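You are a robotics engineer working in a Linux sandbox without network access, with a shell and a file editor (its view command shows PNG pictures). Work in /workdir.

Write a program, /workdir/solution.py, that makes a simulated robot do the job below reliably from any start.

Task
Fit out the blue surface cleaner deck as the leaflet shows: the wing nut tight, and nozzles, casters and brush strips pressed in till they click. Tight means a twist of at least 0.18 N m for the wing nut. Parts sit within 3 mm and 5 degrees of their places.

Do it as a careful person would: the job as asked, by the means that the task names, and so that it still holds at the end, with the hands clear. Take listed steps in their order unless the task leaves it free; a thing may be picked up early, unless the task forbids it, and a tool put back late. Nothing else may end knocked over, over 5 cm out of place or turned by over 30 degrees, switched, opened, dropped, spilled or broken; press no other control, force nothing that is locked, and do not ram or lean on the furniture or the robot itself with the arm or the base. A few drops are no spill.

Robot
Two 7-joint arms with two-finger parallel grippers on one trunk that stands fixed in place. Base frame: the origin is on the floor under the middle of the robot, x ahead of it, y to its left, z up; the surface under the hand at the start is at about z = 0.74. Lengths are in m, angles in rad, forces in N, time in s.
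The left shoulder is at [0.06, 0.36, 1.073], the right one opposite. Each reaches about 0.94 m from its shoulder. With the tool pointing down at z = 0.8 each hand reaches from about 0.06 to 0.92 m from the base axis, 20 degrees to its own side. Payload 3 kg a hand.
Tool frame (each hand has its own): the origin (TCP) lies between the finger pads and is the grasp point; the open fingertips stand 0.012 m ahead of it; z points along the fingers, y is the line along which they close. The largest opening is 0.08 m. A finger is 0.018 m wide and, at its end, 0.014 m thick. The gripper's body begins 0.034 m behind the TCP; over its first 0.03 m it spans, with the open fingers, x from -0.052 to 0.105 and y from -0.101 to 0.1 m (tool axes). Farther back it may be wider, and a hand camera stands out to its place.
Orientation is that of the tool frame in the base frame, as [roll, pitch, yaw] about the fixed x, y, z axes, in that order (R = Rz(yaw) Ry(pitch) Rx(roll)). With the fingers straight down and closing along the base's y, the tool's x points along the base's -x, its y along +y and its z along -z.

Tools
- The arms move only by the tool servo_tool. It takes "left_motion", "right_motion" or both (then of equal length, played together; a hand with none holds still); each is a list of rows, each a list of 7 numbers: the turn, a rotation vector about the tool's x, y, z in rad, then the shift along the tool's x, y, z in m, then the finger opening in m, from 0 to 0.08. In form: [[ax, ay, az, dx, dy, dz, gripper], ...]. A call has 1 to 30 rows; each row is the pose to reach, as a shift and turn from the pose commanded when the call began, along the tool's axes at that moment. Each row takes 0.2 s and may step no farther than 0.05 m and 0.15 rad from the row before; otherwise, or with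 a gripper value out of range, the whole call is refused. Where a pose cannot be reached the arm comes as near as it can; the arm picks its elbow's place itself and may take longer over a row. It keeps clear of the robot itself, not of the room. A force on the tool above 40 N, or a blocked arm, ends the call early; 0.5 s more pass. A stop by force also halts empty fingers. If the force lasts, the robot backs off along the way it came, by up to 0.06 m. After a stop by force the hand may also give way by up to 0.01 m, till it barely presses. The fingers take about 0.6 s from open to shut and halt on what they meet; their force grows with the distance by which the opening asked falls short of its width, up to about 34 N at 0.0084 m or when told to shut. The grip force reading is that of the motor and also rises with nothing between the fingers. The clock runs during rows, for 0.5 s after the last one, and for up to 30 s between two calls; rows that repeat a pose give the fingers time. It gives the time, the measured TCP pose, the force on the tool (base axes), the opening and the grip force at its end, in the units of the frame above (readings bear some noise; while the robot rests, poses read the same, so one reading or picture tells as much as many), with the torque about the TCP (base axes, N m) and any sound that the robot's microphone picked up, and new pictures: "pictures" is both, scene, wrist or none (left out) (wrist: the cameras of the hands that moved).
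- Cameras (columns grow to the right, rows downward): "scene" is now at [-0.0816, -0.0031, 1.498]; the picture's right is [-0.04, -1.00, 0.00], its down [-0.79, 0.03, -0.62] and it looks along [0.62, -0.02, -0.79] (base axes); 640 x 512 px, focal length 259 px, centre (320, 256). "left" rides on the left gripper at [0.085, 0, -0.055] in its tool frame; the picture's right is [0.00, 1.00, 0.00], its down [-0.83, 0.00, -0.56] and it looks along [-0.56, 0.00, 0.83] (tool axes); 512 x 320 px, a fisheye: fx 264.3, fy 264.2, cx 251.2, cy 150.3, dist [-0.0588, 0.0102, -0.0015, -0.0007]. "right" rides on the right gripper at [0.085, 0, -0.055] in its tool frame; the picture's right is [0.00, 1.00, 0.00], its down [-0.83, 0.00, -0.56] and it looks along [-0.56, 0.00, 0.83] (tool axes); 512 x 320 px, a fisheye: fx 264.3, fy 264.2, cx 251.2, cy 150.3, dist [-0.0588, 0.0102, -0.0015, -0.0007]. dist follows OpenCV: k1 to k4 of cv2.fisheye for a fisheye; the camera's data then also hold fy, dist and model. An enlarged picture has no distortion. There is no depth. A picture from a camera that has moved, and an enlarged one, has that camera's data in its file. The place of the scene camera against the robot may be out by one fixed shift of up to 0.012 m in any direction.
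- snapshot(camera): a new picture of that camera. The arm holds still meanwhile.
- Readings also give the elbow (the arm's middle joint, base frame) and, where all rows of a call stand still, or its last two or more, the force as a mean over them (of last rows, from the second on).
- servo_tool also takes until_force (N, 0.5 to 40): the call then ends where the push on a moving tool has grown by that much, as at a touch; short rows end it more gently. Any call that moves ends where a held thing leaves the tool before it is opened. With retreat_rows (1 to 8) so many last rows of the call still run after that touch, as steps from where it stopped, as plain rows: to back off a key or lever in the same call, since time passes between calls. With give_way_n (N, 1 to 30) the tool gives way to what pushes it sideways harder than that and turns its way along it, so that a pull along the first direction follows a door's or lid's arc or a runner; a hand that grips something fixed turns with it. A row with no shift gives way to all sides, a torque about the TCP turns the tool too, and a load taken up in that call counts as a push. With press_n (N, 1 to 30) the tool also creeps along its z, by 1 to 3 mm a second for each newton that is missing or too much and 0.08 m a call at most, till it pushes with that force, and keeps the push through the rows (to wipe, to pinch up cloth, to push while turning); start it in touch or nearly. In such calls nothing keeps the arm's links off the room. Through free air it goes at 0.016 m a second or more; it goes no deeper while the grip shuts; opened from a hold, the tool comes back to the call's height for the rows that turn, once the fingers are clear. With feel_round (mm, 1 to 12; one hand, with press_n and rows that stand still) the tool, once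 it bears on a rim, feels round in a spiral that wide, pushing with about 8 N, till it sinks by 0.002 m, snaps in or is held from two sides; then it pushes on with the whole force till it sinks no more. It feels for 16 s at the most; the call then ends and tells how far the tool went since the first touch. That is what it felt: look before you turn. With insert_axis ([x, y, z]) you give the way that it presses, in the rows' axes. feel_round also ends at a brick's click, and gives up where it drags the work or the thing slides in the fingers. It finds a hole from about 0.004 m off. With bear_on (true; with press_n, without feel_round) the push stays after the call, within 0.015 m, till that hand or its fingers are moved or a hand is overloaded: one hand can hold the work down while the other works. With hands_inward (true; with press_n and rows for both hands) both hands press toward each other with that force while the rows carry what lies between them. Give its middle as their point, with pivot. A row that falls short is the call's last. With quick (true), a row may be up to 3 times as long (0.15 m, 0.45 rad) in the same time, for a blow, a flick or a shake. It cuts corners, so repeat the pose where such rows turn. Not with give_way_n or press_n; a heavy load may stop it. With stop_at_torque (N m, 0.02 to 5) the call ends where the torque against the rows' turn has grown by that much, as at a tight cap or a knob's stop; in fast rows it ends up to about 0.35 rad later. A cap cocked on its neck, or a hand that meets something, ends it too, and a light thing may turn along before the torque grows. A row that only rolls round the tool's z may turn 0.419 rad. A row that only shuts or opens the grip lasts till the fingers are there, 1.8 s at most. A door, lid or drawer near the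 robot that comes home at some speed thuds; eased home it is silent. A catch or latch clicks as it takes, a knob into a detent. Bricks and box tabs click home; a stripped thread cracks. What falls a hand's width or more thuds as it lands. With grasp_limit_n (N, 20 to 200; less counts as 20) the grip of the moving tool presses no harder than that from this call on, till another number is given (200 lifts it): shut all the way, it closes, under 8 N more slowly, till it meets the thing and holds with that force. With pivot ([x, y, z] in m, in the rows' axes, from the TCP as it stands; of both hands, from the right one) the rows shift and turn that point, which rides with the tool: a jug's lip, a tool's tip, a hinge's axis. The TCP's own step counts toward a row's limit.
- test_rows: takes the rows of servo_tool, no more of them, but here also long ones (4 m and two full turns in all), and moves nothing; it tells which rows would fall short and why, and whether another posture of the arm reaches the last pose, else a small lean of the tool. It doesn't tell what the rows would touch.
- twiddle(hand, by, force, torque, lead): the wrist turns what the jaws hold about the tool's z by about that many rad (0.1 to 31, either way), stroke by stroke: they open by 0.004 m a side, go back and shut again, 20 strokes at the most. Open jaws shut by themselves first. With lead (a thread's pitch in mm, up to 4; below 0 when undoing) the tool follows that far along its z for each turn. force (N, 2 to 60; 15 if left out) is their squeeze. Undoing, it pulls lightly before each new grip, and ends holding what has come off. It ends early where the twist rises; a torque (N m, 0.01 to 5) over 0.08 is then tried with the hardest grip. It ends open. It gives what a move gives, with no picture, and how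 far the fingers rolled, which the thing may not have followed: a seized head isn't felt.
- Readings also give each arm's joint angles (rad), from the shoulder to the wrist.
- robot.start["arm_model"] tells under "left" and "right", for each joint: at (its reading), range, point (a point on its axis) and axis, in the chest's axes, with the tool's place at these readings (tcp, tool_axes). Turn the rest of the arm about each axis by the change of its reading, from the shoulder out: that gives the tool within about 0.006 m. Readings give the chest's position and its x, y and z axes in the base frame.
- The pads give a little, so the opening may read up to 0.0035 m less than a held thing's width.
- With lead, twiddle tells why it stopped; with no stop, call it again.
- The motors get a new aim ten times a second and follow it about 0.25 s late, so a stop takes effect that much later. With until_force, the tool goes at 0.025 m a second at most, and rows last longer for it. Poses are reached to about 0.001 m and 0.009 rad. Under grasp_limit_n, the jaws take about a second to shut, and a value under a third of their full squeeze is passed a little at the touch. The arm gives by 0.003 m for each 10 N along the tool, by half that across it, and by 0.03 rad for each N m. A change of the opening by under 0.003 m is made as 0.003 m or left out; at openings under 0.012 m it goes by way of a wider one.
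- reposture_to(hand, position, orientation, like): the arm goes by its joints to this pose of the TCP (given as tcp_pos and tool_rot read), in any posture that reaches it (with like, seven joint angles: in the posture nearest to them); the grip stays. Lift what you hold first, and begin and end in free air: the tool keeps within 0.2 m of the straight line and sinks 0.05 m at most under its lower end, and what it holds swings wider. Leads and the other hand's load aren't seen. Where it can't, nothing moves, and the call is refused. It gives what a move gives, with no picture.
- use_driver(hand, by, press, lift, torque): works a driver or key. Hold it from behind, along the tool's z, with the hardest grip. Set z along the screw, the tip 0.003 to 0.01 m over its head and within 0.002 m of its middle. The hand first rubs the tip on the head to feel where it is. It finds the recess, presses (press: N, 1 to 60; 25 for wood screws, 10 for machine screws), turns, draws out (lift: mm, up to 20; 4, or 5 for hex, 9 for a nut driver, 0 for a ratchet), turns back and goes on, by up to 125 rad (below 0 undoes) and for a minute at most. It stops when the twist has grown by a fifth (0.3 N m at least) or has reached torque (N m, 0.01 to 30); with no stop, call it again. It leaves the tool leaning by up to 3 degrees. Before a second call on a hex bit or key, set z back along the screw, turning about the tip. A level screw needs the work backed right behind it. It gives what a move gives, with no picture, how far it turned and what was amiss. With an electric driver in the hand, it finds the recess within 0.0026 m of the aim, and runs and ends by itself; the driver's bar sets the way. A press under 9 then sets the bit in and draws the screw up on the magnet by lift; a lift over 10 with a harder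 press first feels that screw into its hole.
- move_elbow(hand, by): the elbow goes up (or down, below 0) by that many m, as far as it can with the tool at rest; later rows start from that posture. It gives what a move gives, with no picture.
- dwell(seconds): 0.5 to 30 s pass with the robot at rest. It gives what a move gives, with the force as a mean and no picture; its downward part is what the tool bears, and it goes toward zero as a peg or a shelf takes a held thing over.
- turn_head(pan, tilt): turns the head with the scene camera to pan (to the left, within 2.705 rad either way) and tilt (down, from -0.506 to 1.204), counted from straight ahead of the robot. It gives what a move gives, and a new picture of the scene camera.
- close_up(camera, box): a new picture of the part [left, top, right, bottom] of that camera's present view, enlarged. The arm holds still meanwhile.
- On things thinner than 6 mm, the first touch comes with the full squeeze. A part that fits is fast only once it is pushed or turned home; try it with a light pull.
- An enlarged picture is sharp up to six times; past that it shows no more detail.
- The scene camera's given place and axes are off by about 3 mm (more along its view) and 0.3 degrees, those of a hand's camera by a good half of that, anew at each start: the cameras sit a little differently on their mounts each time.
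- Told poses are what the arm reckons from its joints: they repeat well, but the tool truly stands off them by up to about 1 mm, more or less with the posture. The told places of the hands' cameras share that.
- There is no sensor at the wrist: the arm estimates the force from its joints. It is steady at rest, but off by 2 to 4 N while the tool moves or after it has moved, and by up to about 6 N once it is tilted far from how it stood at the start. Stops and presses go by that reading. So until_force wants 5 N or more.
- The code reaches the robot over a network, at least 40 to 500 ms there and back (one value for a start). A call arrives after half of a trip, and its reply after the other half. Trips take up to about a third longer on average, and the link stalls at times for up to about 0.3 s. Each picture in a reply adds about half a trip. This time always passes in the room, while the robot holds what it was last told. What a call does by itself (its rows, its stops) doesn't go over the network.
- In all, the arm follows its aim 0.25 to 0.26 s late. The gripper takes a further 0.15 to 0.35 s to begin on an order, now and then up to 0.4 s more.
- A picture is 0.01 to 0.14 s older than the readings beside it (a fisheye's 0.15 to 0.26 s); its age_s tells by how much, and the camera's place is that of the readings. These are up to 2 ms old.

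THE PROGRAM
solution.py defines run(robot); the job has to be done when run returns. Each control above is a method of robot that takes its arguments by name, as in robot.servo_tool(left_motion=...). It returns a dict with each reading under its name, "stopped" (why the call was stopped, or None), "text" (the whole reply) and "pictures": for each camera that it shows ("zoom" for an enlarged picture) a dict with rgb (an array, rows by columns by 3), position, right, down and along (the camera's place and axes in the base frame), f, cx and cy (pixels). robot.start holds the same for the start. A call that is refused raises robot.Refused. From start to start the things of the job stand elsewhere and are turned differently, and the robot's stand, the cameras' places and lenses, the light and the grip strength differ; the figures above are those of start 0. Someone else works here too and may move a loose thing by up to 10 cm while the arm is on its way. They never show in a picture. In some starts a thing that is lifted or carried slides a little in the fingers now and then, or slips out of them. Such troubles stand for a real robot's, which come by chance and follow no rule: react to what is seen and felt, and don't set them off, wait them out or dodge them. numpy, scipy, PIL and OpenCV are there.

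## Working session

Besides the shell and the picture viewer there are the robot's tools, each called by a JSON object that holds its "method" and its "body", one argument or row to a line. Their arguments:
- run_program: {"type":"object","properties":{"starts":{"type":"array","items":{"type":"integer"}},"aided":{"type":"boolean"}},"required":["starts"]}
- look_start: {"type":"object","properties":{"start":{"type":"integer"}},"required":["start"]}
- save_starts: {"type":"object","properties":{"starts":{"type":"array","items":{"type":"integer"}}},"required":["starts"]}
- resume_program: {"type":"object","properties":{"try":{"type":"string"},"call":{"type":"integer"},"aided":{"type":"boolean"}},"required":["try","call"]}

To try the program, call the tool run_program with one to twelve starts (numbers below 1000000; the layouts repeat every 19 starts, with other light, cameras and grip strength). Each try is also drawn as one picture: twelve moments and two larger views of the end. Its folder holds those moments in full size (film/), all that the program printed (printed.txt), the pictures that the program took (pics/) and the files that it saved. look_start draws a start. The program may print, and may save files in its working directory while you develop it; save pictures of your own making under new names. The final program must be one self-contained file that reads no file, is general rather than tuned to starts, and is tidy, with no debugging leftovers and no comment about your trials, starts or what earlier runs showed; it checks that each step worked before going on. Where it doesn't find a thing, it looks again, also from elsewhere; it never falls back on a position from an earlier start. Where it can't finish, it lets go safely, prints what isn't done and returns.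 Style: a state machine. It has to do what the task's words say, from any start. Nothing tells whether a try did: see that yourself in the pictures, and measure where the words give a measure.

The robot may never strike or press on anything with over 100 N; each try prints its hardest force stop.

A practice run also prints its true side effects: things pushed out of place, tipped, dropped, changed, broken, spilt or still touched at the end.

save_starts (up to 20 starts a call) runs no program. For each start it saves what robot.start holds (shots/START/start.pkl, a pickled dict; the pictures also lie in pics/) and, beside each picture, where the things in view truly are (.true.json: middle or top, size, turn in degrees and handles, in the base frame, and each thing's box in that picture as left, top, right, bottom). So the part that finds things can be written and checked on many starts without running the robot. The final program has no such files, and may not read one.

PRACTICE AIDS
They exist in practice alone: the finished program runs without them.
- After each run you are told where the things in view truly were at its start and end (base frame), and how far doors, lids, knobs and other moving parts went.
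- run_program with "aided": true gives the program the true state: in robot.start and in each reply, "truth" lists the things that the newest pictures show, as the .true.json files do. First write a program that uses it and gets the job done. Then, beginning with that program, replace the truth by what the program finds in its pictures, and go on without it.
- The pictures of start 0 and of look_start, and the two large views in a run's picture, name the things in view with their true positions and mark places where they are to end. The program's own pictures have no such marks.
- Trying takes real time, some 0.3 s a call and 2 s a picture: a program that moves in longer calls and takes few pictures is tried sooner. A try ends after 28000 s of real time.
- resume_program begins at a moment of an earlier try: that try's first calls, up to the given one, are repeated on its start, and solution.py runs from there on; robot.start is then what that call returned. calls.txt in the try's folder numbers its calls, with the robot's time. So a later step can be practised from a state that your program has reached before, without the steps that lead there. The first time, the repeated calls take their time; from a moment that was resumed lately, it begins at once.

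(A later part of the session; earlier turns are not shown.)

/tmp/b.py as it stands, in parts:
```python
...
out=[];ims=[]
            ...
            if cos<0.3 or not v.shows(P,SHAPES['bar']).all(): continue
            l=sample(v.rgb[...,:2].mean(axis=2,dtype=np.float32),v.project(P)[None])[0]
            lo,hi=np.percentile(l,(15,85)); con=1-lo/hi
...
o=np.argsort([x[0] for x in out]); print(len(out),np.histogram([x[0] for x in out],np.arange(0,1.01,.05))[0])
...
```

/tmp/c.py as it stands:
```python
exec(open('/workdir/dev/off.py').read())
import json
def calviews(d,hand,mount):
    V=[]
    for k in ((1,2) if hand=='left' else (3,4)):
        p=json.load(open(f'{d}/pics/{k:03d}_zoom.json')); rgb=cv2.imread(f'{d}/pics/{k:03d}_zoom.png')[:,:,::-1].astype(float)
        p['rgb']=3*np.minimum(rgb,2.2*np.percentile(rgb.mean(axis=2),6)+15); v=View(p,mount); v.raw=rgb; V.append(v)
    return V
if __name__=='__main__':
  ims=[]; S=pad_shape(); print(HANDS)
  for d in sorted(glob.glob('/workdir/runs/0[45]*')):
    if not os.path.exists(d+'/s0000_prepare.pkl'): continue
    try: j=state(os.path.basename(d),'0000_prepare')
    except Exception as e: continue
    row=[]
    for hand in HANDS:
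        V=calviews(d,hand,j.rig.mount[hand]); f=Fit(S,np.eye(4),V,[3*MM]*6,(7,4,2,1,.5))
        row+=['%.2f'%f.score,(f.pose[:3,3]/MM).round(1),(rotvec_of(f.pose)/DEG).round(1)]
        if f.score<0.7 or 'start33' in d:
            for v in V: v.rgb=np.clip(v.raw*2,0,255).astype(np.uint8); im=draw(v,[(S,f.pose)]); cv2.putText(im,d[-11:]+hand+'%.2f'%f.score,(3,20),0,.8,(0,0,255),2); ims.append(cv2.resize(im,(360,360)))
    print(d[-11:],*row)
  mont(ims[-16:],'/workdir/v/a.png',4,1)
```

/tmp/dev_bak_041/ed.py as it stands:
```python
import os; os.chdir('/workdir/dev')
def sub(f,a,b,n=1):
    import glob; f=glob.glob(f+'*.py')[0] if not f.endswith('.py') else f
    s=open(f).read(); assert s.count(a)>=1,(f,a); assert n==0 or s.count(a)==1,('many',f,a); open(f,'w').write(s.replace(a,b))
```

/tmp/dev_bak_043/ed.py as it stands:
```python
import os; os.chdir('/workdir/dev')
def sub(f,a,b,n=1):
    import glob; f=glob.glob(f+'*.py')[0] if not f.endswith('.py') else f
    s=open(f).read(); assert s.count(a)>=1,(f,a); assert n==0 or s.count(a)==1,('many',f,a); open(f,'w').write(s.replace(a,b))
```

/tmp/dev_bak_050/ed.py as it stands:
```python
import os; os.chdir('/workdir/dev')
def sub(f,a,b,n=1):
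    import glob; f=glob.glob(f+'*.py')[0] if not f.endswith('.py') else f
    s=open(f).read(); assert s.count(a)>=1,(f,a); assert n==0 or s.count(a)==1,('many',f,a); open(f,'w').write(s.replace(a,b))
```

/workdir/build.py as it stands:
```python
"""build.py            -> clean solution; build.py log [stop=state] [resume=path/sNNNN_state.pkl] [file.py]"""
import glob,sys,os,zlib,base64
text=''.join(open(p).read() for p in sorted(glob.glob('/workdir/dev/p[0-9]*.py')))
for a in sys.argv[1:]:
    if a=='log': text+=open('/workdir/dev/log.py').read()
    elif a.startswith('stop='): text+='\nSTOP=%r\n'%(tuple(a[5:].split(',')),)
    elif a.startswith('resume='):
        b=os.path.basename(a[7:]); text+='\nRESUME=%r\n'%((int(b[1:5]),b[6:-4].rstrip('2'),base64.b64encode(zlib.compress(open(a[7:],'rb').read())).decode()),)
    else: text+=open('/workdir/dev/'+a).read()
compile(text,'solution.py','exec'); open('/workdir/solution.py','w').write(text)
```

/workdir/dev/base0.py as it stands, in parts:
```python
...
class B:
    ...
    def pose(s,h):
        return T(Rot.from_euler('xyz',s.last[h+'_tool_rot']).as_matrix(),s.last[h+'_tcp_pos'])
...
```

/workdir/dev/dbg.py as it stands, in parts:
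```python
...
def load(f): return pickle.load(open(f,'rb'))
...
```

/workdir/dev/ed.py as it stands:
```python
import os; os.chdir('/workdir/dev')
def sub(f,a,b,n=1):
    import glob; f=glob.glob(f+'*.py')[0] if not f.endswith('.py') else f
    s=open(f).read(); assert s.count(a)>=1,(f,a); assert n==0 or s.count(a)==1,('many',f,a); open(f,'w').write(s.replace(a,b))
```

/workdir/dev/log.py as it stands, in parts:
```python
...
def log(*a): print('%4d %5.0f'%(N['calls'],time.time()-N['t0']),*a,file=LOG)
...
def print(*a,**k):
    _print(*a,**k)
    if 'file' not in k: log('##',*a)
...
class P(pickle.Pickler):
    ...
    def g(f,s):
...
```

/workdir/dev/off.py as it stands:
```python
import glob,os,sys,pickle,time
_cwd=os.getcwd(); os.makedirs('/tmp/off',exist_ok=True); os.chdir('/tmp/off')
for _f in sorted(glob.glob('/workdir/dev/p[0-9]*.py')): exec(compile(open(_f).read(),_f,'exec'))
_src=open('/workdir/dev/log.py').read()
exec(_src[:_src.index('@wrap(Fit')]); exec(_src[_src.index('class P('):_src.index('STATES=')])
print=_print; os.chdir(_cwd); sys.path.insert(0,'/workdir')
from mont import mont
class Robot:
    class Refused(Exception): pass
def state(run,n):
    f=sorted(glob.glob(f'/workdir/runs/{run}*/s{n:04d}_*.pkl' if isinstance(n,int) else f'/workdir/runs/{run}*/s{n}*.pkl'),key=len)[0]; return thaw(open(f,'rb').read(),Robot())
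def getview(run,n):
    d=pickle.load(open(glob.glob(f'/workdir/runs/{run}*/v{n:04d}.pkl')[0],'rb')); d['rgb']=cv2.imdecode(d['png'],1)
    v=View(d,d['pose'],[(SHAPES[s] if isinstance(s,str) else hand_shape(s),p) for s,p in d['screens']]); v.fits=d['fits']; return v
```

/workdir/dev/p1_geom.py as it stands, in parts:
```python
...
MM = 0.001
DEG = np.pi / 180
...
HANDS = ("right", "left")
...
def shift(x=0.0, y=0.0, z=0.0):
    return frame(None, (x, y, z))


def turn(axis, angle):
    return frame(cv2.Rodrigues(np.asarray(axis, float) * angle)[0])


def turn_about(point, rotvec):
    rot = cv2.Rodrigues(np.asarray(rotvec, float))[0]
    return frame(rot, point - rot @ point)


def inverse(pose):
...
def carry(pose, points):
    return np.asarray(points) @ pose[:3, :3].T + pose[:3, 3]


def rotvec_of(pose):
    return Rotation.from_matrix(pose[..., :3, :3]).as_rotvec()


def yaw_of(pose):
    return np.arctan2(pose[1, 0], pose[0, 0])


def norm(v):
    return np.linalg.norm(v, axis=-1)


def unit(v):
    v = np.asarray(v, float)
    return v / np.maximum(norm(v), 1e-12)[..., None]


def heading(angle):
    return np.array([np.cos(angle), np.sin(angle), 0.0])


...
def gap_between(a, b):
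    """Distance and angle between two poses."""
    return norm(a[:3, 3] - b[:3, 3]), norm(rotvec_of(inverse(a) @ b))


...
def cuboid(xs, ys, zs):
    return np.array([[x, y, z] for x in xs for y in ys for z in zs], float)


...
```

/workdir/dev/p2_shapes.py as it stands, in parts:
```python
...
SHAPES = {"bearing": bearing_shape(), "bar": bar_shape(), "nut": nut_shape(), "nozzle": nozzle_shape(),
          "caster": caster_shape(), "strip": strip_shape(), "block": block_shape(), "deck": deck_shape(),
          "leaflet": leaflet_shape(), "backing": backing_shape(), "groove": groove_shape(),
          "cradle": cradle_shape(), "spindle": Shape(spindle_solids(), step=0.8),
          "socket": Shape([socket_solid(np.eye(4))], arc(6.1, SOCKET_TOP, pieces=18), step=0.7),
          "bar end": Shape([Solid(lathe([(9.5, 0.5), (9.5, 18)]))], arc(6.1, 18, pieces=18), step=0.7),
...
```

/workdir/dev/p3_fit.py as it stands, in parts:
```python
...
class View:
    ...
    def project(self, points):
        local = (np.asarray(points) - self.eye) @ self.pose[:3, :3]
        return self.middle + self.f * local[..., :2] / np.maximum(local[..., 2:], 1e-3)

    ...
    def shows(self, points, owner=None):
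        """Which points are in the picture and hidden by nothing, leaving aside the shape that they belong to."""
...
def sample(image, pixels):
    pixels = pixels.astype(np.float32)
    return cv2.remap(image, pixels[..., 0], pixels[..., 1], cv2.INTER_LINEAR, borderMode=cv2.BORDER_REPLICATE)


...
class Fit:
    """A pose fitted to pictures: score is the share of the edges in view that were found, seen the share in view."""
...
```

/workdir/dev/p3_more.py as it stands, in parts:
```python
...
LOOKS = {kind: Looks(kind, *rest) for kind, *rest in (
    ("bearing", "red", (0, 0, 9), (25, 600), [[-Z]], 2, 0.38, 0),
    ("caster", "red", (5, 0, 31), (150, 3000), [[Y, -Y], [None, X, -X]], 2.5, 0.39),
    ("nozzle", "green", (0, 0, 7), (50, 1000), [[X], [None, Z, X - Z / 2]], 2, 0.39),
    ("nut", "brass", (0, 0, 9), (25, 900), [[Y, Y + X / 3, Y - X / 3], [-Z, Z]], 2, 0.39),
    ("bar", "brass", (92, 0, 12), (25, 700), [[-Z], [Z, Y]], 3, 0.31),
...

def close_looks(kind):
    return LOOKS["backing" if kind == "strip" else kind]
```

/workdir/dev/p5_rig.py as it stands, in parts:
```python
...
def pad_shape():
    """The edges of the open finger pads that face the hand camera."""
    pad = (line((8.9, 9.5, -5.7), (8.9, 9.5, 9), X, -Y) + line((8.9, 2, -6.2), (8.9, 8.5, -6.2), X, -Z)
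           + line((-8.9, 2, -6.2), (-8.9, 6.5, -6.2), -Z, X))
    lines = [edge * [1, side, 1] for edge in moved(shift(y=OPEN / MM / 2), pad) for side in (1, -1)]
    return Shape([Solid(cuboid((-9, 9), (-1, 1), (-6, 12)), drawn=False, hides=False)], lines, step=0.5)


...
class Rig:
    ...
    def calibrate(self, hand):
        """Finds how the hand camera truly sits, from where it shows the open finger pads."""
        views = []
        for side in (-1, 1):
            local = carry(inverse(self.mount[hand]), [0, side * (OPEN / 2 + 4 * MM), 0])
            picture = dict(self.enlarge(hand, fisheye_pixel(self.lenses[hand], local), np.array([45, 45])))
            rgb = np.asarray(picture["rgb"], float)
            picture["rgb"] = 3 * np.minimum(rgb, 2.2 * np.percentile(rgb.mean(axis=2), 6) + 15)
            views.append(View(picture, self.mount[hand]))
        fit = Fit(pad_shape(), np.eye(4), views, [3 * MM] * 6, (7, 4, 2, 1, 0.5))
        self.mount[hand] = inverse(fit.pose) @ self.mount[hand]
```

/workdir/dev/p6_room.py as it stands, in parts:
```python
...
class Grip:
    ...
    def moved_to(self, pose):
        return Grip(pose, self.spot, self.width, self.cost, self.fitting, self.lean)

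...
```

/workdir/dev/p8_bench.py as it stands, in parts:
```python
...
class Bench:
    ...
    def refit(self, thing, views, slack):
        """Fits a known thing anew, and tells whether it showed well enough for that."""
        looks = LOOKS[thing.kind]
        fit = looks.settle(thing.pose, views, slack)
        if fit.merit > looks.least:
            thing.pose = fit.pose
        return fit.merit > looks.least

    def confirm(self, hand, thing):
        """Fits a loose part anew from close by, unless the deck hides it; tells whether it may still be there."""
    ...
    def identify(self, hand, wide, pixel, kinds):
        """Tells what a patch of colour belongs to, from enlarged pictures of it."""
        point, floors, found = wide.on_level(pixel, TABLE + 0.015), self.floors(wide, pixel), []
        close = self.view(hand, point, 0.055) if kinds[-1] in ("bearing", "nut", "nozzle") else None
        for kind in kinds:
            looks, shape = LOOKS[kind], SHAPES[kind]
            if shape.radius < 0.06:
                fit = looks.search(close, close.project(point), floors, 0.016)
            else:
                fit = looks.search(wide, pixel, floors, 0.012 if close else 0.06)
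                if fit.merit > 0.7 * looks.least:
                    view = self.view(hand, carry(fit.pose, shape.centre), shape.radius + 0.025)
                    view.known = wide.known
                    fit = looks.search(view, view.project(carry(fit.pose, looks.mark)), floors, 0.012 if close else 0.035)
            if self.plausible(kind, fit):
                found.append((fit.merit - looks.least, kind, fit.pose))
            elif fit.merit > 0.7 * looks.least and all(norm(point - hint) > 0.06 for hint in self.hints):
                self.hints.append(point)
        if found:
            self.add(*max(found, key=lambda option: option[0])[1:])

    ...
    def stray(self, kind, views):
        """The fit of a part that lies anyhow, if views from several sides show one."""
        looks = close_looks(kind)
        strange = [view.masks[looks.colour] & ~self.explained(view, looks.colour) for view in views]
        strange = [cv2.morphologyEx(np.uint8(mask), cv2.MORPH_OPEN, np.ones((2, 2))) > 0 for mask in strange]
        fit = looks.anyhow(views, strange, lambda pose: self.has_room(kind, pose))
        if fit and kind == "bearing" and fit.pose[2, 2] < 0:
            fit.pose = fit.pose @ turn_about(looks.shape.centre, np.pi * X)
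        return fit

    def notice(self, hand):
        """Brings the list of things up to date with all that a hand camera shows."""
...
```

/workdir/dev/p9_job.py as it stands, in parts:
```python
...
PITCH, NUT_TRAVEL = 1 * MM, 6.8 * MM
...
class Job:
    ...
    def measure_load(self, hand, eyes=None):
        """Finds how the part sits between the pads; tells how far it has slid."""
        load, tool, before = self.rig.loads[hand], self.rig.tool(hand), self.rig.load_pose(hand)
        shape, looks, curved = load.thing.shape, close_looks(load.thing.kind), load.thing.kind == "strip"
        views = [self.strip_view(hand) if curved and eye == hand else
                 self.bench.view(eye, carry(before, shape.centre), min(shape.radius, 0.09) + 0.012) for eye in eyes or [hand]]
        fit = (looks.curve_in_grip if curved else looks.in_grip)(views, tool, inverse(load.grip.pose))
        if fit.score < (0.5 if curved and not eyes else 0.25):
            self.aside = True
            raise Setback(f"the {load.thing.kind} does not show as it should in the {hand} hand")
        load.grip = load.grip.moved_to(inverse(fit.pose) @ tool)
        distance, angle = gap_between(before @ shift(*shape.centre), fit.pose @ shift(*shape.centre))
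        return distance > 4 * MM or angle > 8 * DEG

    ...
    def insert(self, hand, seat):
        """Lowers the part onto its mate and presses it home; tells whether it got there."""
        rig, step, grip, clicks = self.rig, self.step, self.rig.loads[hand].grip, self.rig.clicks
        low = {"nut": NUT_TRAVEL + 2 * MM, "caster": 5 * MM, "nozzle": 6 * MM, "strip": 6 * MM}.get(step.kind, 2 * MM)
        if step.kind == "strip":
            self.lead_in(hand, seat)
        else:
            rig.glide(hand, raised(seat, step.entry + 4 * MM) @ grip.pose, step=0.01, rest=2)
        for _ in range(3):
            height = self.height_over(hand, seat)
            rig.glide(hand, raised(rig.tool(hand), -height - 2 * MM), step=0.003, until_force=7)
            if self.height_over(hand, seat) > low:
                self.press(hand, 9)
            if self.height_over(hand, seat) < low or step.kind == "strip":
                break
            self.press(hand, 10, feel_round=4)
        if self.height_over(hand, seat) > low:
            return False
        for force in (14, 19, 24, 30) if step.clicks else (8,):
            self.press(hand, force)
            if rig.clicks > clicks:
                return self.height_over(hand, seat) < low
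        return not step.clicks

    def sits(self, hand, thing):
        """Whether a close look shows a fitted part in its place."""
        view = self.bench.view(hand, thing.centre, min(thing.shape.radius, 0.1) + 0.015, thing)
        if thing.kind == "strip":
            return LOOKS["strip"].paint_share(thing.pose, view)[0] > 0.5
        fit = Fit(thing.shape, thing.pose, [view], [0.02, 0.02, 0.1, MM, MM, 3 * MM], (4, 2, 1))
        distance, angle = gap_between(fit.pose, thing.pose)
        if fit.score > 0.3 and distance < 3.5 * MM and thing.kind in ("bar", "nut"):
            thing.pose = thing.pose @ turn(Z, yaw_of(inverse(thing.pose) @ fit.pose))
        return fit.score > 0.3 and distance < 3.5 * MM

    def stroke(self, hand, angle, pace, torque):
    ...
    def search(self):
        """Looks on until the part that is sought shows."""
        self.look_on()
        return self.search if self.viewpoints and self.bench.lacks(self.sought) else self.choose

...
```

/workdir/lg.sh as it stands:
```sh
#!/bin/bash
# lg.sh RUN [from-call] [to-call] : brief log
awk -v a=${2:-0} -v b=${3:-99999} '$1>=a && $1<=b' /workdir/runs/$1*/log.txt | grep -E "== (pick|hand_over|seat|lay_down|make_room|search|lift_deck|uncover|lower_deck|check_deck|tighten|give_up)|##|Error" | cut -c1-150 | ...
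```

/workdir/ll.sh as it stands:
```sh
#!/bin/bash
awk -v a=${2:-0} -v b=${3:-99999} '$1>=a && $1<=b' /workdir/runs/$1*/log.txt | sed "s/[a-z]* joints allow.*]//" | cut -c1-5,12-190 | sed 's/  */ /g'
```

View /workdir/v/a.png

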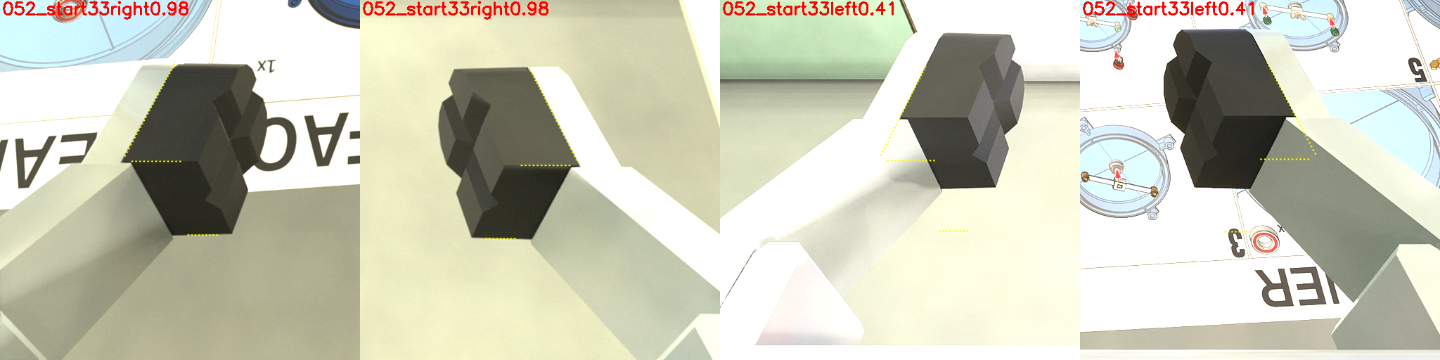

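```bash
cd /workdir/dev; cp -r /workdir/dev /tmp/dev_bak_052; cat > /tmp/e.py <<'E'
from ed import *
sub('p5','''        fit = Fit(pad_shape(), np.eye(4), views, [3 * MM] * 6, (7, 4, 2, 1, 0.5))
        self.mount[hand] = inverse(fit.pose) @ self.mount[hand]
''','''        pads, offsets = pad_shape(), np.array([0, -4, 4, -8, 8]) * MM
        fit = max((Fit(pads, shift(*offset), views, [3 * MM] * 6, (4, 2, 1, 0.5)) for offset in cuboid(offsets, offsets, offsets)),
                  key=lambda fit: fit.score * fit.seen)
        if fit.score > 0.6:
            self.mount[hand] = inverse(fit.pose) @ self.mount[hand]
''')
sub('p3_more','''def close_looks(kind):
    return LOOKS["backing" if kind == "strip" else kind]
''','''def close_looks(kind):
    return LOOKS["backing" if kind == "strip" else kind]


def righted(kind, pose, views):
    """The bar looks much the same upside down, but its ends are plain below: its pose, turned over if need be."""
    face, votes = np.array([r * MM * heading(a * 30 * DEG) for r in (1.5, 3, 4.5, 6) for a in range(12)]), 0
    for view, end in itertools.product(views, (-0.092, 0.092) if kind == "bar" else ()):
        facing = unit(carry(inverse(pose), view.eye) - [end, 0, 0.009])[2]
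        spots = carry(pose, face + [end, 0, 0.018 if facing > 0 else 0.0005])
        if abs(facing) > 0.35 and view.shows(spots, SHAPES[kind]).all():
            dim, bright = np.percentile(sample(view.rgb[..., 1].astype(np.float32), view.project(spots)[None]), (10, 90))
            votes += np.sign(facing) * np.sign(0.83 * bright - dim)
    return pose @ turn_about(9.25 * MM * Z, np.pi * X) if votes < 0 else pose
''')
sub('p8','''        thing.pose = fit.pose
        return True

    def measure_deck''','''        thing.pose = righted(thing.kind, fit.pose, [view])
        return True

    def measure_deck''')
sub('p8','''                found.append((fit.merit - looks.least, kind, fit.pose))''','''                found.append((fit.merit - looks.least, kind, righted(kind, fit.pose, [fit.matches[0].view])))''')
sub('p8','''            fit.pose = fit.pose @ turn_about(looks.shape.centre, np.pi * X)
        return fit''','''            fit.pose = fit.pose @ turn_about(looks.shape.centre, np.pi * X)
        elif fit:
            fit.pose = righted(kind, fit.pose, views)
        return fit''')
sub('p9','''        load.grip = load.grip.moved_to(inverse(fit.pose) @ tool)
        distance, angle = gap_between(before @ shift(*shape.centre), fit.pose @ shift(*shape.centre))''','''        pose = righted(load.thing.kind, fit.pose, views)
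        load.grip = load.grip.moved_to(inverse(pose) @ tool)
        distance, angle = gap_between(before @ shift(*shape.centre), pose @ shift(*shape.centre))''')
sub('p9','''{"nut": NUT_TRAVEL + 2 * MM, "caster": 5 * MM, "nozzle": 6 * MM, "strip": 6 * MM}.get(step.kind, 2 * MM)''','''{"nut": NUT_TRAVEL + 2.8 * MM, "nozzle": 6 * MM, "strip": 6 * MM}.get(step.kind, 5 * MM)''')
E
python - < /tmp/e.py; cd /workdir; cat >> /tmp/c.py <<'E'
E
cat > /tmp/c2.py <<'E'
__name__='x'; exec(open('/tmp/c.py').read())
S=pad_shape(); offsets=np.array([0,-4,4,-8,8])*MM
for d in sorted(glob.glob('/workdir/runs/05*')):
    j=state(os.path.basename(d),'0000_prepare'); row=[]; t=time.time()
    for hand in HANDS:
        V=calviews(d,hand,j.rig.mount[hand]); F=[Fit(S,shift(*o),V,[3*MM]*6,(4,2,1,.5)) for o in cuboid(offsets,offsets,offsets)]
        f=max(F,key=lambda f:f.score*f.seen); other=max([g.score for g in F if norm(g.pose[:3,3]-f.pose[:3,3])>1.5*MM])
        row+=['%.2f %.2f (%.2f)'%(f.score,f.seen,other),(f.pose[:3,3]/MM).round(1),(rotvec_of(f.pose)/DEG).round(1)]
    print(d[-11:],*row,round(time.time()-t,1))
E
python /tmp/c2.py | cut -c1-150; grep -h "over" runs/05[012]*/log.txt | head -0; python - <<'E'
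import glob,re
# final 'over' per nut/bearing/bar insertion
for f in sorted(glob.glob('/workdir/runs/05[012]*/log.txt')):
    k=None;out=[]
    for l in open(f):
        m=re.search(r'== (\w+) ?(\w*)',l)
        if m:
            if k in('nut','bar','bearing') and o: out.append(k+':'+','.join(o))
            k=m[2] if m[1]=='seat' else None;o=[]
        m=re.search(r'over (-?[\d.]+)',l)
        if m and k and (not o or o[-1]!=m[1]): o.append(m[1])
    print(f[-19:-8],' '.join(out)[:170])
E
```

```text
050_start20 0.98 0.50 (0.74) [-1.  -1.   2.9] [-0.1  0.1  0. ] 0.97 0.50 (0.67) [-0.3 -0.1  3.4] [-0.1  0.   0. ] 1.6
050_start38 0.90 0.50 (0.76) [0.5 1.3 0.2] [-0.   0.1  0. ] 0.90 0.50 (0.74) [-0.  -1.7  1.4] [ 0.   0.1 -0. ] 1.4
050_start40 0.98 0.50 (0.77) [ 0.6 -0.2  1.1] [ 0.1  0.1 -0.1] 0.97 0.50 (0.72) [ 0.7 -1.2  1.8] [-0.1  0.1  0.1] 1.4
050_start42 0.90 0.50 (0.73) [ 0.6 -0.5 -1.6] [-0.   0.1 -0. ] 0.98 0.50 (0.78) [ 0.5  1.  -0.8] [-0.1  0.1  0.1] 1.4
050_start43 0.99 0.50 (0.73) [-1.6  1.3  2.4] [ 0.   0.1 -0. ] 0.98 0.50 (0.60) [-1.1  0.1  2.7] [-0.  0.  0.] 1.4
050_start44 0.98 0.50 (0.72) [-1.3  0.7 -1. ] [ 0.1  0.1 -0.1] 0.97 0.50 (0.72) [ 0.3  0.7 -0.9] [-0.   0.1  0. ] 1.4
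051_start22 0.98 0.50 (0.61) [ 0.1 -0.8  1.4] [ 0.2  0.  -0.1] 0.98 0.50 (0.66) [-1.6 -1.7  0.7] [ 0.1  0.1 -0. ] 1.4
051_start27 0.97 0.50 (0.68) [ 0.2  0.1 -1.7] [-0.   0.1  0. ] 0.98 0.50 (0.70) [ 0.4  0.5 -1. ] [ 0.1  0.  -0. ] 1.4
051_start28 0.98 0.50 (0.75) [ 0.8 -0.8 -0.9] [-0.   0.1 -0. ] 0.99 0.50 (0.75) [-1.2  0.8  0.2] [0.  0.1 0. ] 1.4
051_start29 0.98 0.50 (0.71) [-1.9 -1.7  0.8] [ 0.2  0.1 -0.1] 0.92 0.50 (0.61) [ 2.5  0.8 -2.4] [ 0.2  0.  -0.1] 1.4
052_start30 0.96 0.50 (0.77) [ 2.2  0.3 -1. ] [ 0.1  0.1 -0. ] 0.97 0.50 (0.73) [ 0.8  0.9 -0.9] [ 0.1  0.1 -0. ] 1.4
052_start31 0.98 0.50 (0.78) [-3.3 -1.3 -0.2] [ 0.   0.1 -0.1] 0.98 0.50 (0.72) [-0.8  3.3  1.4] [ 0.1  0.1 -0. ] 1.4
052_start32 0.98 0.50 (0.75) [ 3.4  1.6 -1.9] [ 0.1  0.1 -0.1] 0.96 0.50 (0.69) [-0.1  0.1 -1.1] [ 0.1  0.  -0. ] 1.5
052_start33 0.99 0.50 (0.65) [-0.8  0.1 -0.2] [-0.2  0.   0.1] 0.98 0.50 (0.72) [-3.3  0.8  6.2] [-0.   0.1  0. ] 1.4
050_start20 
050_start38 bearing:40.8,7.9,1.0 bar:32.3,0.9 nut:16.1,10.2,6.2,6.1
050_start40 bearing:41.2,1.4 bar:31.4,0.4 nut:15.9,11.3,7.2
050_start42 bearing:40.9,1.1 bar:33.1,0.7 nut:16.1,11.4,11.0,6.1
050_start43 bearing:41.1,8.0,0.8 bar:32.0,0.0 nut:16.1,10.0,6.0,5.9
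050_start44 bearing:41.9,1.9 bar:31.7,0.7 nut:15.6,6.7
051_start22 bearing:41.0,1.5 bar:31.9,16.1,15.9,1.5 nut:15.9,11.9,11.4,7.1
051_start27 bearing:40.9,23.9,14.1,1.0,0.9 bar:32.4,16.2,0.5 nut:16.8,10.7,9.7,6.1,6.0
051_start28 bearing:41.2,7.6,0.5 bar:31.7,0.5 nut:15.6,6.2
051_start29 bearing:40.6,1.0 bar:32.3,0.3 nut:16.2,10.4,6.4
052_start30 bearing:40.8,22.5,15.0,2.2,1.9 bar:31.5,0.7 nut:15.4,6.8
052_start31 bearing:41.1,23.3,10.8,0.7,0.6 bar:31.6,-0.2 nut:16.5,6.4
052_start32 bearing:40.9,22.9,1.1 bar:32.4,0.6 nut:16.0,6.1,6.0
052_start33 bearing:40.6,26.6,25.8,2.7,2.8,2.7,2.6,2.8 bearing:41.1,2.6,2.5 bearing:41.6,26.1,25.5,2.5,2.8,2.7,2.6 bearing:41.5,2.9,2.8,2.6,2.5,2.7,2.6,2.7 bearing:41.5,9.5,2.6,2.4,2
```

```bash
cd /workdir/dev; python - <<'E'
from ed import *
sub('p9','NUT_TRAVEL + 2.8 * MM','NUT_TRAVEL + 2 * MM')
E
cd /workdir; sed -i 's/v.rgb\[...,:2\].mean(axis=2,dtype=np.float32)/v.rgb[...,1].astype(np.float32)/; s/(15,85)/(10,90)/; s/cos<0.3 /cos<0.35 /' /tmp/b.py; cat >> /tmp/b.py <<'E'
print([(round(out[k][0],2),out[k][1][:3],out[k][2]) for k in o[:14]])
for n in (26,122,134,150,163,171,257):
    v=getview('052_start31',n); p=dict(v.fits)['bar']; print(n,righted('bar',p,[v]) is not p,end='; ')
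E
python /tmp/b.py
```

```text
271 [ 1  4  1  0  1  3  6 10 13  8  5 12  8 20 26 38 29 46 34  6]
[(np.float64(0.04), '052', '257'), (np.float64(0.07), '052', '171'), (np.float64(0.08), '052', '149'), (np.float64(0.09), '052', '150'), (np.float64(0.09), '052', '257'), (np.float64(0.1), '052', '135'), (np.float64(0.22), '043', '58'), (np.float64(0.28), '042', '152'), (np.float64(0.29), '030', '32'), (np.float64(0.29), '042', '63'), (np.float64(0.32), '052', '28'), (np.float64(0.32), '045', '347'), (np.float64(0.33), '031', '35'), (np.float64(0.33), '030', '29')]
26 True; 122 True; 134 True; 150 True; 163 False; 171 True; 257 True; 
```

```bash
cd /workdir/dev; python - <<'E'
from ed import *
sub('p9','''        if fit.score > 0.3 and distance < 3.5 * MM and thing.kind in ("bar", "nut"):
            thing.pose = thing.pose @ turn(Z, yaw_of(inverse(thing.pose) @ fit.pose))
        return fit.score > 0.3 and distance < 3.5 * MM
''','''        if fit.score < 0.3 or distance > 3.5 * MM or righted(thing.kind, fit.pose, [view])[2, 2] < 0:
            return False
        if thing.kind in ("bar", "nut"):
            thing.pose = thing.pose @ turn(Z, yaw_of(inverse(thing.pose) @ fit.pose))
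        return True
''')
sub('p9','''        distance, angle = gap_between(fit.pose, thing.pose)
        if fit.score < 0.3 or distance > 3.5 * MM or''','''        if fit.score < 0.3 or gap_between(fit.pose, thing.pose)[0] > 3.5 * MM or''')
E
cd /workdir; for r in 051_start22 051_start28 052_start30 052_start32; do grep -h " mem " runs/$r/log.txt | tr -d "[]'," | awk '{printf "%d:%d/%d ", $1, $(NF-1)/1000, $NF/1000}'; echo; done; grep -n "cache" dev/p*.py; sed -n 1,40p dev/p1_geom.py
```

```text
79:849/740 100:849/740 174:849/740 217:849/740 285:849/741 330:849/741 378:849/741 423:849/741 492:849/741 515:849/741 541:849/741 568:849/741 604:849/741 604:849/741 
70:666/596 91:666/596 204:666/596 252:666/596 313:666/596 359:666/596 430:666/597 500:666/597 545:666/597 572:666/597 596:666/597 621:666/597 668:666/597 668:666/597 
dev/p3_fit.py:53:    @functools.cached_property
dev/p6_room.py:36:@functools.lru_cache(maxsize=64)
"""Fits out the surface cleaner deck as its leaflet shows.

Order: bearing, spray bar, wing nut, two nozzles, four casters, four brush strips.
Things are found by colour and placed by fitting their shapes to the edges in
enlarged hand camera pictures.  A planner picks grips that clear the bench, and
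stands lying parts upright by passing them from one hand to the other.  The job
itself is the state machine in the class Job at the end of the file.

Lengths are in m, except in the drawings of the shapes, which are in mm.
"""
import functools
import itertools

import cv2
import numpy as np
from scipy.spatial import ConvexHull, cKDTree
from scipy.spatial.distance import cdist
from scipy.spatial.transform import Rotation

MM = 0.001
DEG = np.pi / 180
X, Y, Z = np.eye(3)
TABLE = 0.74
HANDS = ("right", "left")
OTHER = {"left": "right", "right": "left"}


# ---------------------------------------------------------------- poses

def frame(rot=None, pos=(0, 0, 0)):
    pose = np.eye(4)
    if rot is not None:
        pose[:3, :3] = rot
    pose[:3, 3] = pos
    return pose


def shift(x=0.0, y=0.0, z=0.0):
    return frame(None, (x, y, z))
```

```bash
cd /workdir; python build.py log
```

```text
(no output)
```

{"method": "run_program", "body": {
  "starts": [31,33,34,35]
}}

```text
start 31: the program ran to its end; ended at 1545 s after 709 calls; force stops 0; side effects: none; picture: runs/053_start31/film.png
truly, at the start (base frame, m): ball bearing middle [0.389, -0.02, 0.744], turned 101.0 degrees; spray bar middle [0.491, -0.448, 0.749], turned 20.0 degrees; wing nut middle [0.328, -0.258, 0.747], turned -130.0 degrees; cleaner nozzle middle [0.593, -0.246, 0.75], turned -83.0 degrees; cleaner nozzle middle [0.703, -0.367, 0.75], turned 93.0 degrees; stem caster middle [0.393, -0.281, 0.753], turned 112.0 degrees; stem caster middle [0.388, -0.351, 0.753], turned -78.0 degrees; stem caster middle [0.695, -0.265, 0.753], turned 38.0 degrees; stem caster middle [0.312, -0.182, 0.753], turned -57.0 degrees; brush strip middle [0.518, 0.117, 0.758], turned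 1.0 degrees; brush strip middle [0.51, 0.188, 0.758], turned 0.0 degrees; brush strip middle [0.553, 0.267, 0.758], turned 16.0 degrees; brush strip middle [0.544, 0.379, 0.758], turned -166.0 degrees; cleaner deck middle [0.515, -0.07, 0.79], turned -90.0 degrees; parts block middle [0.545, -0.325, 0.751], turned -90.0 degrees; leaflet middle [0.83, 0.001, 0.873], turned -93.0 degrees
truly, at the end (base frame, m): ball bearing middle [0.515, -0.069, 0.796], turned -76.0 degrees; spray bar middle [0.515, -0.069, 0.81], turned 90.0 degrees; wing nut middle [0.515, -0.069, 0.827], turned 47.0 degrees; cleaner nozzle middle [0.515, -0.161, 0.82], turned 50.0 degrees; cleaner nozzle middle [0.516, 0.023, 0.82], turned -153.0 degrees; stem caster middle [0.398, -0.191, 0.82], turned -90.0 degrees; stem caster middle [0.632, -0.191, 0.82], turned -90.0 degrees; stem caster middle [0.398, 0.043, 0.82], turned -89.0 degrees; stem caster middle [0.632, 0.043, 0.82], turned -89.0 degrees; brush strip middle [0.404, -0.069, 0.827], turned 90.0 degrees; brush strip middle [0.515, 0.041, 0.827], turned -1.0 degrees; brush strip middle [0.515, -0.18, 0.827], turned 180.0 degrees; brush strip middle [0.626, -0.069, 0.827], turned -90.0 degrees; pressure knob middle [0.54, 0.63, 0.825], turned -90.0 degrees; scrap tray middle [0.51, 0.83, 0.753], turned -90.0 degrees; new piston middle [0.48, 0.465, 0.772], turned -90.0 degrees
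bearing fitted
bar fitted
nut fitted
nozzle fitted
nozzle fitted
caster fitted
pick: the right arm finds no clear way
caster fitted
pick: the right arm finds no clear way
caster fitted
caster fitted
strip fitted
strip fitted
seat: the strip does not show as it should in the left hand
pick: the fingers did not get hold of the strip
strip fitted
strip fitted
all parts are fitted

start 33: the program ran to its end; ended at 321 s after 184 calls; force stops 0; side effects: sc bearing on the floor; picture: runs/053_start33/film.png
truly, at the start (base frame, m): ball bearing middle [0.328, -0.219, 0.744], turned 43.0 degrees; spray bar middle [0.578, -0.397, 0.749], turned 178.0 degrees; wing nut middle [0.428, -0.381, 0.747], turned -82.0 degrees; cleaner nozzle middle [0.274, 0.056, 0.75], turned -89.0 degrees; cleaner nozzle middle [0.273, -0.22, 0.75], turned 57.0 degrees; stem caster middle [0.334, -0.312, 0.753], turned -43.0 degrees; stem caster middle [0.655, -0.342, 0.753], turned -106.0 degrees; stem caster middle [0.619, -0.258, 0.753], turned 134.0 degrees; stem caster middle [0.441, -0.458, 0.753], turned 78.0 degrees; brush strip middle [0.443, 0.178, 0.758], turned -179.0 degrees; brush strip middle [0.46, 0.238, 0.758], turned 0.0 degrees; brush strip middle [0.46, 0.288, 0.758], turned 0.0 degrees; brush strip middle [0.461, 0.37, 0.758], turned 21.0 degrees; leaflet middle [0.755, 0.059, 0.873], turned -83.0 degrees; cleaner deck middle [0.465, -0.02, 0.79], turned -90.0 degrees; parts block middle [0.495, -0.275, 0.751], turned -90.0 degrees
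truly, at the end (base frame, m): spray bar middle [0.578, -0.397, 0.749], turned 178.0 degrees; wing nut middle [0.428, -0.381, 0.747], turned -82.0 degrees; cleaner nozzle middle [0.274, 0.056, 0.75], turned -89.0 degrees; cleaner nozzle middle [0.273, -0.22, 0.75], turned 57.0 degrees; stem caster middle [0.334, -0.312, 0.753], turned -43.0 degrees; stem caster middle [0.655, -0.342, 0.753], turned -106.0 degrees; stem caster middle [0.619, -0.258, 0.753], turned 134.0 degrees; stem caster middle [0.441, -0.458, 0.753], turned 78.0 degrees; brush strip middle [0.443, 0.178, 0.758], turned -179.0 degrees; brush strip middle [0.46, 0.238, 0.758], turned 0.0 degrees; brush strip middle [0.46, 0.288, 0.758], turned 0.0 degrees; brush strip middle [0.461, 0.37, 0.758], turned 21.0 degrees; pressure knob middle [0.49, 0.68, 0.825], turned -90.0 degrees; new piston middle [0.43, 0.515, 0.772], turned -90.0 degrees; piston collar middle [0.43, 0.515, 0.747], turned -90.0 degrees; scrap tray middle [0.46, 0.88, 0.753], turned -90.0 degrees
pick: the bearing lies otherwise than it seemed
seat: the bearing has slipped out of the left hand
not done: bearing, bar, nut, nozzle, nozzle, caster, caster, caster, caster, strip, strip, strip, strip

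start 34: the program ran to its end; ended at 1154 s after 335 calls; force stops 0; side effects: none; picture: runs/053_start34/film.png
truly, at the start (base frame, m): ball bearing middle [0.389, -0.043, 0.744], turned -73.0 degrees; spray bar middle [0.469, -0.504, 0.749], turned 125.0 degrees; wing nut middle [0.741, -0.189, 0.747], turned -111.0 degrees; cleaner nozzle middle [0.383, -0.338, 0.75], turned 37.0 degrees; cleaner nozzle middle [0.387, -0.124, 0.75], turned 132.0 degrees; stem caster middle [0.445, -0.195, 0.753], turned -123.0 degrees; stem caster middle [0.781, -0.311, 0.753], turned 74.0 degrees; stem caster middle [0.424, -0.254, 0.753], turned -155.0 degrees; stem caster middle [0.61, -0.393, 0.753], turned -22.0 degrees; brush strip middle [0.559, 0.168, 0.758], turned -8.0 degrees; brush strip middle [0.56, 0.238, 0.758], turned 0.0 degrees; brush strip middle [0.56, 0.288, 0.758], turned 0.0 degrees; brush strip middle [0.644, 0.41, 0.758], turned 5.0 degrees; parts block middle [0.595, -0.275, 0.751], turned -90.0 degrees; cleaner deck middle [0.565, -0.02, 0.79], turned -90.0 degrees; leaflet middle [0.908, -0.036, 0.873], turned -97.0 degrees
truly, at the end (base frame, m): ball bearing middle [0.565, -0.02, 0.796], turned 77.0 degrees; spray bar middle [0.565, -0.019, 0.81], turned -90.0 degrees; wing nut middle [0.486, -0.077, 0.794], turned 97.0 degrees; cleaner nozzle middle [0.383, -0.338, 0.75], turned 37.0 degrees; cleaner nozzle middle [0.723, 0.187, 0.751], turned -138.0 degrees; stem caster middle [0.464, -0.413, 0.753], turned -33.0 degrees; stem caster middle [0.781, -0.311, 0.753], turned 74.0 degrees; stem caster middle [0.424, -0.254, 0.753], turned -155.0 degrees; stem caster middle [0.61, -0.393, 0.753], turned -22.0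 degrees; brush strip middle [0.559, 0.168, 0.758], turned -8.0 degrees; brush strip middle [0.56, 0.238, 0.758], turned 0.0 degrees; brush strip middle [0.56, 0.288, 0.758], turned 0.0 degrees; brush strip middle [0.644, 0.41, 0.758], turned 5.0 degrees; pressure knob middle [0.59, 0.68, 0.825], turned -90.0 degrees; ceramic plunger middle [0.251, -0.94, 0.76], turned -180.0 degrees; new piston middle [0.53, 0.515, 0.772], turned -90.0 degrees
bearing fitted
bar fitted
hand_over: the nut has slid in the fingers
hand_over: the nut has slipped out of the right hand
make_room: no hand gets at the nut
make_room: no hand gets at the nut
make_room: no hand gets at the nut
make_room: no hand gets at the nut
make_room: no hand gets at the nut
make_room: no hand gets at the nut
make_room: no hand gets at the nut
make_room: no hand gets at the nut
make_room: no hand gets at the nut
make_room: no hand gets at the nut
not done: nut, nozzle, nozzle, caster, caster, caster, caster, strip, strip, strip, strip

start 35: the program ran to its end; ended at 1393 s after 717 calls; force stops 0; side effects: none; picture: runs/053_start35/film.png
truly, at the start (base frame, m): spray bar middle [0.63, -0.445, 0.749], turned 0.0 degrees; wing nut middle [0.486, -0.279, 0.747], turned -97.0 degrees; cleaner nozzle middle [0.56, -0.503, 0.75], turned -42.0 degrees; cleaner nozzle middle [0.884, -0.272, 0.75], turned -25.0 degrees; stem caster middle [0.521, -0.349, 0.776], turned -32.0 degrees; stem caster middle [0.712, -0.507, 0.753], turned -62.0 degrees; stem caster middle [0.691, -0.236, 0.753], turned 49.0 degrees; stem caster middle [0.454, -0.425, 0.753], turned -63.0 degrees; brush strip middle [0.652, 0.131, 0.758], turned 3.0 degrees; brush strip middle [0.61, 0.188, 0.758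], turned 0.0 degrees; brush strip middle [0.586, 0.264, 0.758], turned 13.0 degrees; brush strip middle [0.56, 0.388, 0.758], turned -169.0 degrees; parts block middle [0.624, -0.347, 0.751], turned -88.0 degrees; cleaner deck middle [0.615, -0.07, 0.79], turned -90.0 degrees; new piston middle [0.58, 0.465, 0.772], turned -90.0 degrees; piston collar middle [0.58, 0.465, 0.747], turned -90.0 degrees
truly, at the end (base frame, m): ball bearing middle [0.616, -0.07, 0.796], turned -83.0 degrees; spray bar middle [0.616, -0.07, 0.81], turned 90.0 degrees; wing nut middle [0.616, -0.07, 0.827], turned 35.0 degrees; cleaner nozzle middle [0.615, -0.162, 0.821], turned 166.0 degrees; cleaner nozzle middle [0.616, 0.022, 0.82], turned 86.0 degrees; stem caster middle [0.733, 0.043, 0.82], turned -90.0 degrees; stem caster middle [0.498, 0.043, 0.82], turned -89.0 degrees; stem caster middle [0.498, -0.192, 0.82], turned -90.0 degrees; stem caster middle [0.733, -0.192, 0.82], turned -93.0 degrees; brush strip middle [0.505, -0.07, 0.827], turned 89.0 degrees; brush strip middle [0.726, -0.07, 0.827], turned -90.0 degrees; brush strip middle [0.616, 0.041, 0.827], turned -1.0 degrees; brush strip middle [0.616, -0.18, 0.827], turned 180.0 degrees; pressure knob middle [0.64, 0.63, 0.825], turned -90.0 degrees; ceramic plunger middle [0.301, -0.99, 0.76], turned -180.0 degrees; ceramic plunger middle [0.243, -0.99, 0.76], turned -180.0 degrees
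pick: the bearing is not where it was
bearing fitted
bar fitted
nut fitted
nozzle fitted
nozzle fitted
caster fitted
caster fitted
caster fitted
caster fitted
strip fitted
strip fitted
strip fitted
strip fitted
all parts are fitted
```

```bash
cd /workdir; ./ll.sh 053_start33 48 75 | cut -c1-200; echo; ./lg.sh 053_start34 150 300 | cut -c1-150 | head -70
```

```text
 48 view 45 strip 0.96/0.96/1.00 leaflet 0.43/1.00/0.22 [0.461 0.287 0.758]
 48 view 46 strip 0.91/0.91/1.00 [0.461 0.287 0.758]
 48 view 47 strip 0.91/0.91/1.00 [0.461 0.237 0.758]
 48 view 48 strip 0.90/0.90/0.64 [0.46 0.369 0.758]
 48 == survey
 49 repos l dt 9.2 [0.512, 0.3001, 1.0665] F [-1.3, 0.3, 1.5] Tz -0.29 w 0.0799 j7 -0.995 
 50 servo l dt 1.9 [0.512, 0.3008, 1.0666] F [-0.6, -0.1, 2.3] Tz -0.05 w 0.0799 j7 -1.002 
 50 aim [0.05 0.36 0. ] left
 52 + strip [0.461 0.369 0.758] yaw 111 z [-0. 0. 1.]
 52 + stand [0.431 0.513 0.78 ] yaw -4 z [-0. -0. 1.]
 52 view 51 stand 0.97/0.97/1.00 strip 0.96/0.96/1.00 [0.431 0.513 0.78 ]
 52 view 52 strip 0.98/0.98/1.00 [0.461 0.369 0.758]
 52 == survey
 52 == next_step
 52 == choose
 52 == pick bearing left tilt 0 cost 0.2 at [0.326, -0.219, 0.753] spot [0.0, 0.0, 5.0] w 32 
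 53 repos l dt 7.3 [0.4842, 0.0227, 0.9615] F [-1.7, 0.6, 1.0] Tz -0.09 w 0.0799 j7 -2.096 
 54 repos l dt 2.4 [0.3264, -0.2189, 0.9801] F [-1.6, -1.1, -0.5] Tz 0.15 w 0.0799 j7 -3.192 
 55 servo l dt 2.0 [0.3257, -0.2177, 0.8134] F [0.0, 0.5, 0.6] Tz -0.13 w 0.0799 j7 -3.081 
 56 view 56 bearing 0.90/0.90/1.00 [ 0.328 -0.219 0.745]
 56 ## pick: the bearing lies otherwise than it seemed
 56 == recover
 56 == choose
 56 == pick bearing left tilt 1 cost 0.3 at [0.328, -0.219, 0.754] spot [0.0, 0.0, 5.0] w 32 
 57 servo l dt 4.8 [0.3292, -0.2198, 0.8146] F [0.7, 0.0, 0.5] Tz -0.22 w 0.0799 j7 -2.559 
 58 view 58 bearing 0.89/0.89/1.00 [ 0.328 -0.219 0.745]
 59 servo l dt 2.1 [0.3277, -0.2204, 0.7756] F [-0.5, 0.1, -0.4] Tz 0.03 w 0.0481 j7 -2.508 
 60 servo l {'until_force': 10} dt 1.8 [0.3279, -0.219, 0.7539] F [0.0, -0.7, -0.8] Tz 0.07 w 0.0481 j7 -2.499 
 61 servo l dt 1.8 [0.3281, -0.219, 0.7539] F [-0.4, -0.2, 0.7] Tz 0.01 w 0.0304 j7 -2.501 
 61 - bearing [ 0.328 -0.219 0.745]
 62 servo l dt 2.0 [0.3281, -0.2193, 0.8131] F [-0.4, -0.2, -0.3] Tz -0.12 w 0.0304 j7 -2.531 
 62 == route
 62 == seat bearing left tilt 0 cost 0.0 at [0.463, -0.019, 0.805] spot [0.0, 0.0, 5.0] w 32 
 63 servo l dt 2.0 [0.3289, -0.219, 0.9165] F [-0.3, -0.8, 0.2] Tz 0.09 w 0.0 j7 -2.601 stopped in row 4 (left hand): the held thing left the tool; the commanded pose is now t
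 63 ## seat: the bearing has slipped out of the left hand
 63 == recover
 63 - bearing [ 0.328 -0.219 0.908]
 63 == choose
 63 == search
 64 servo l dt 1.8 [0.3291, -0.2188, 0.98] F [0.2, -0.7, 0.6] Tz -0.1 w 0.0 j7 -2.648 heard: thud
 65 repos l dt 2.3 [0.572, 0.3041, 0.9936] F [-1.1, 0.4, -0.1] Tz -0.1 w 0.0 j7 -1.796 
 66 repos l dt 2.9 [0.3011, 0.6794, 1.0798] F [-0.4, 1.3, 0.2] Tz -0.01 w 0.0 j7 -0.918 
 67 servo l dt 1.9 [0.2991, 0.6801, 1.08] F [-1.6, -0.1, 0.4] Tz -0.1 w 0.0 j7 -0.93 
 68 repos r dt 3.6 [0.3612, -0.1181, 0.9799] F [-0.2, 1.4, 0.7] Tz 0.02 w 0.0799 j7 0.384 
 69 servo r dt 1.1 [0.3615, -0.1178, 0.9588] F [1.1, 2.8, 0.9] Tz 0.15 w 0.0799 j7 0.394 
 69 aim [-0.13 -0.2 0.02] right
 70 view 70 
 71 servo r dt 2.6 [0.2632, -0.1856, 0.9734] F [-0.1, 2.7, 0.8] Tz -0.24 w 0.0799 j7 0.024 
 71 aim [-0.13 -0.2 0.02] right
 72 view 72 
 73 servo r dt 1.9 [0.2629, -0.1856, 0.9806] F [-0.5, 1.7, -0.7] Tz -0.12 w 0.0799 j7 0.016 
 74 repos r dt 2.0 [0.3673, -0.301, 0.9802] F [-1.6, 1.5, 1.7] Tz 0.13 w 0.0799 j7 -0.262 
 75 servo r dt 1.1 [0.367, -0.3009, 0.9665] F [0.3, 3.2, 0.6] Tz 0.31 w 0.0799 j7 -0.272 
 75 aim [-0.13 -0.2 0.02] right

 158 518 == make_room
 158 530 == pick nozzle left tilt 15 cost 1.8 at [0.385, -0.126, 0.755] spot [0.0, 0.0, 1.0] w 28 aside
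 167 556 == lay_down
 175 569 == search
 181 588 == make_room
 181 600 == pick caster right tilt 31 cost 3.4 at [0.446, -0.191, 0.756] spot [2.0, 0.0, 14.0] w 65 aside
 191 623 == lay_down
 198 640 == search
 205 661 == make_room
 205 671 ## make_room: no hand gets at the nut
 205 671 == search
 220 745 == make_room
 220 756 ## make_room: no hand gets at the nut
 220 756 == search
 234 834 == make_room
 234 844 ## make_room: no hand gets at the nut
 234 844 == search
 248 919 == make_room
 248 929 ## make_room: no hand gets at the nut
 248 929 == search
 262 1006 == make_room
 262 1015 ## make_room: no hand gets at the nut
 262 1015 == search
 276 1091 == make_room
 276 1102 ## make_room: no hand gets at the nut
 276 1102 == search
 290 1180 == make_room
 290 1191 ## make_room: no hand gets at the nut
 290 1192 == search
```

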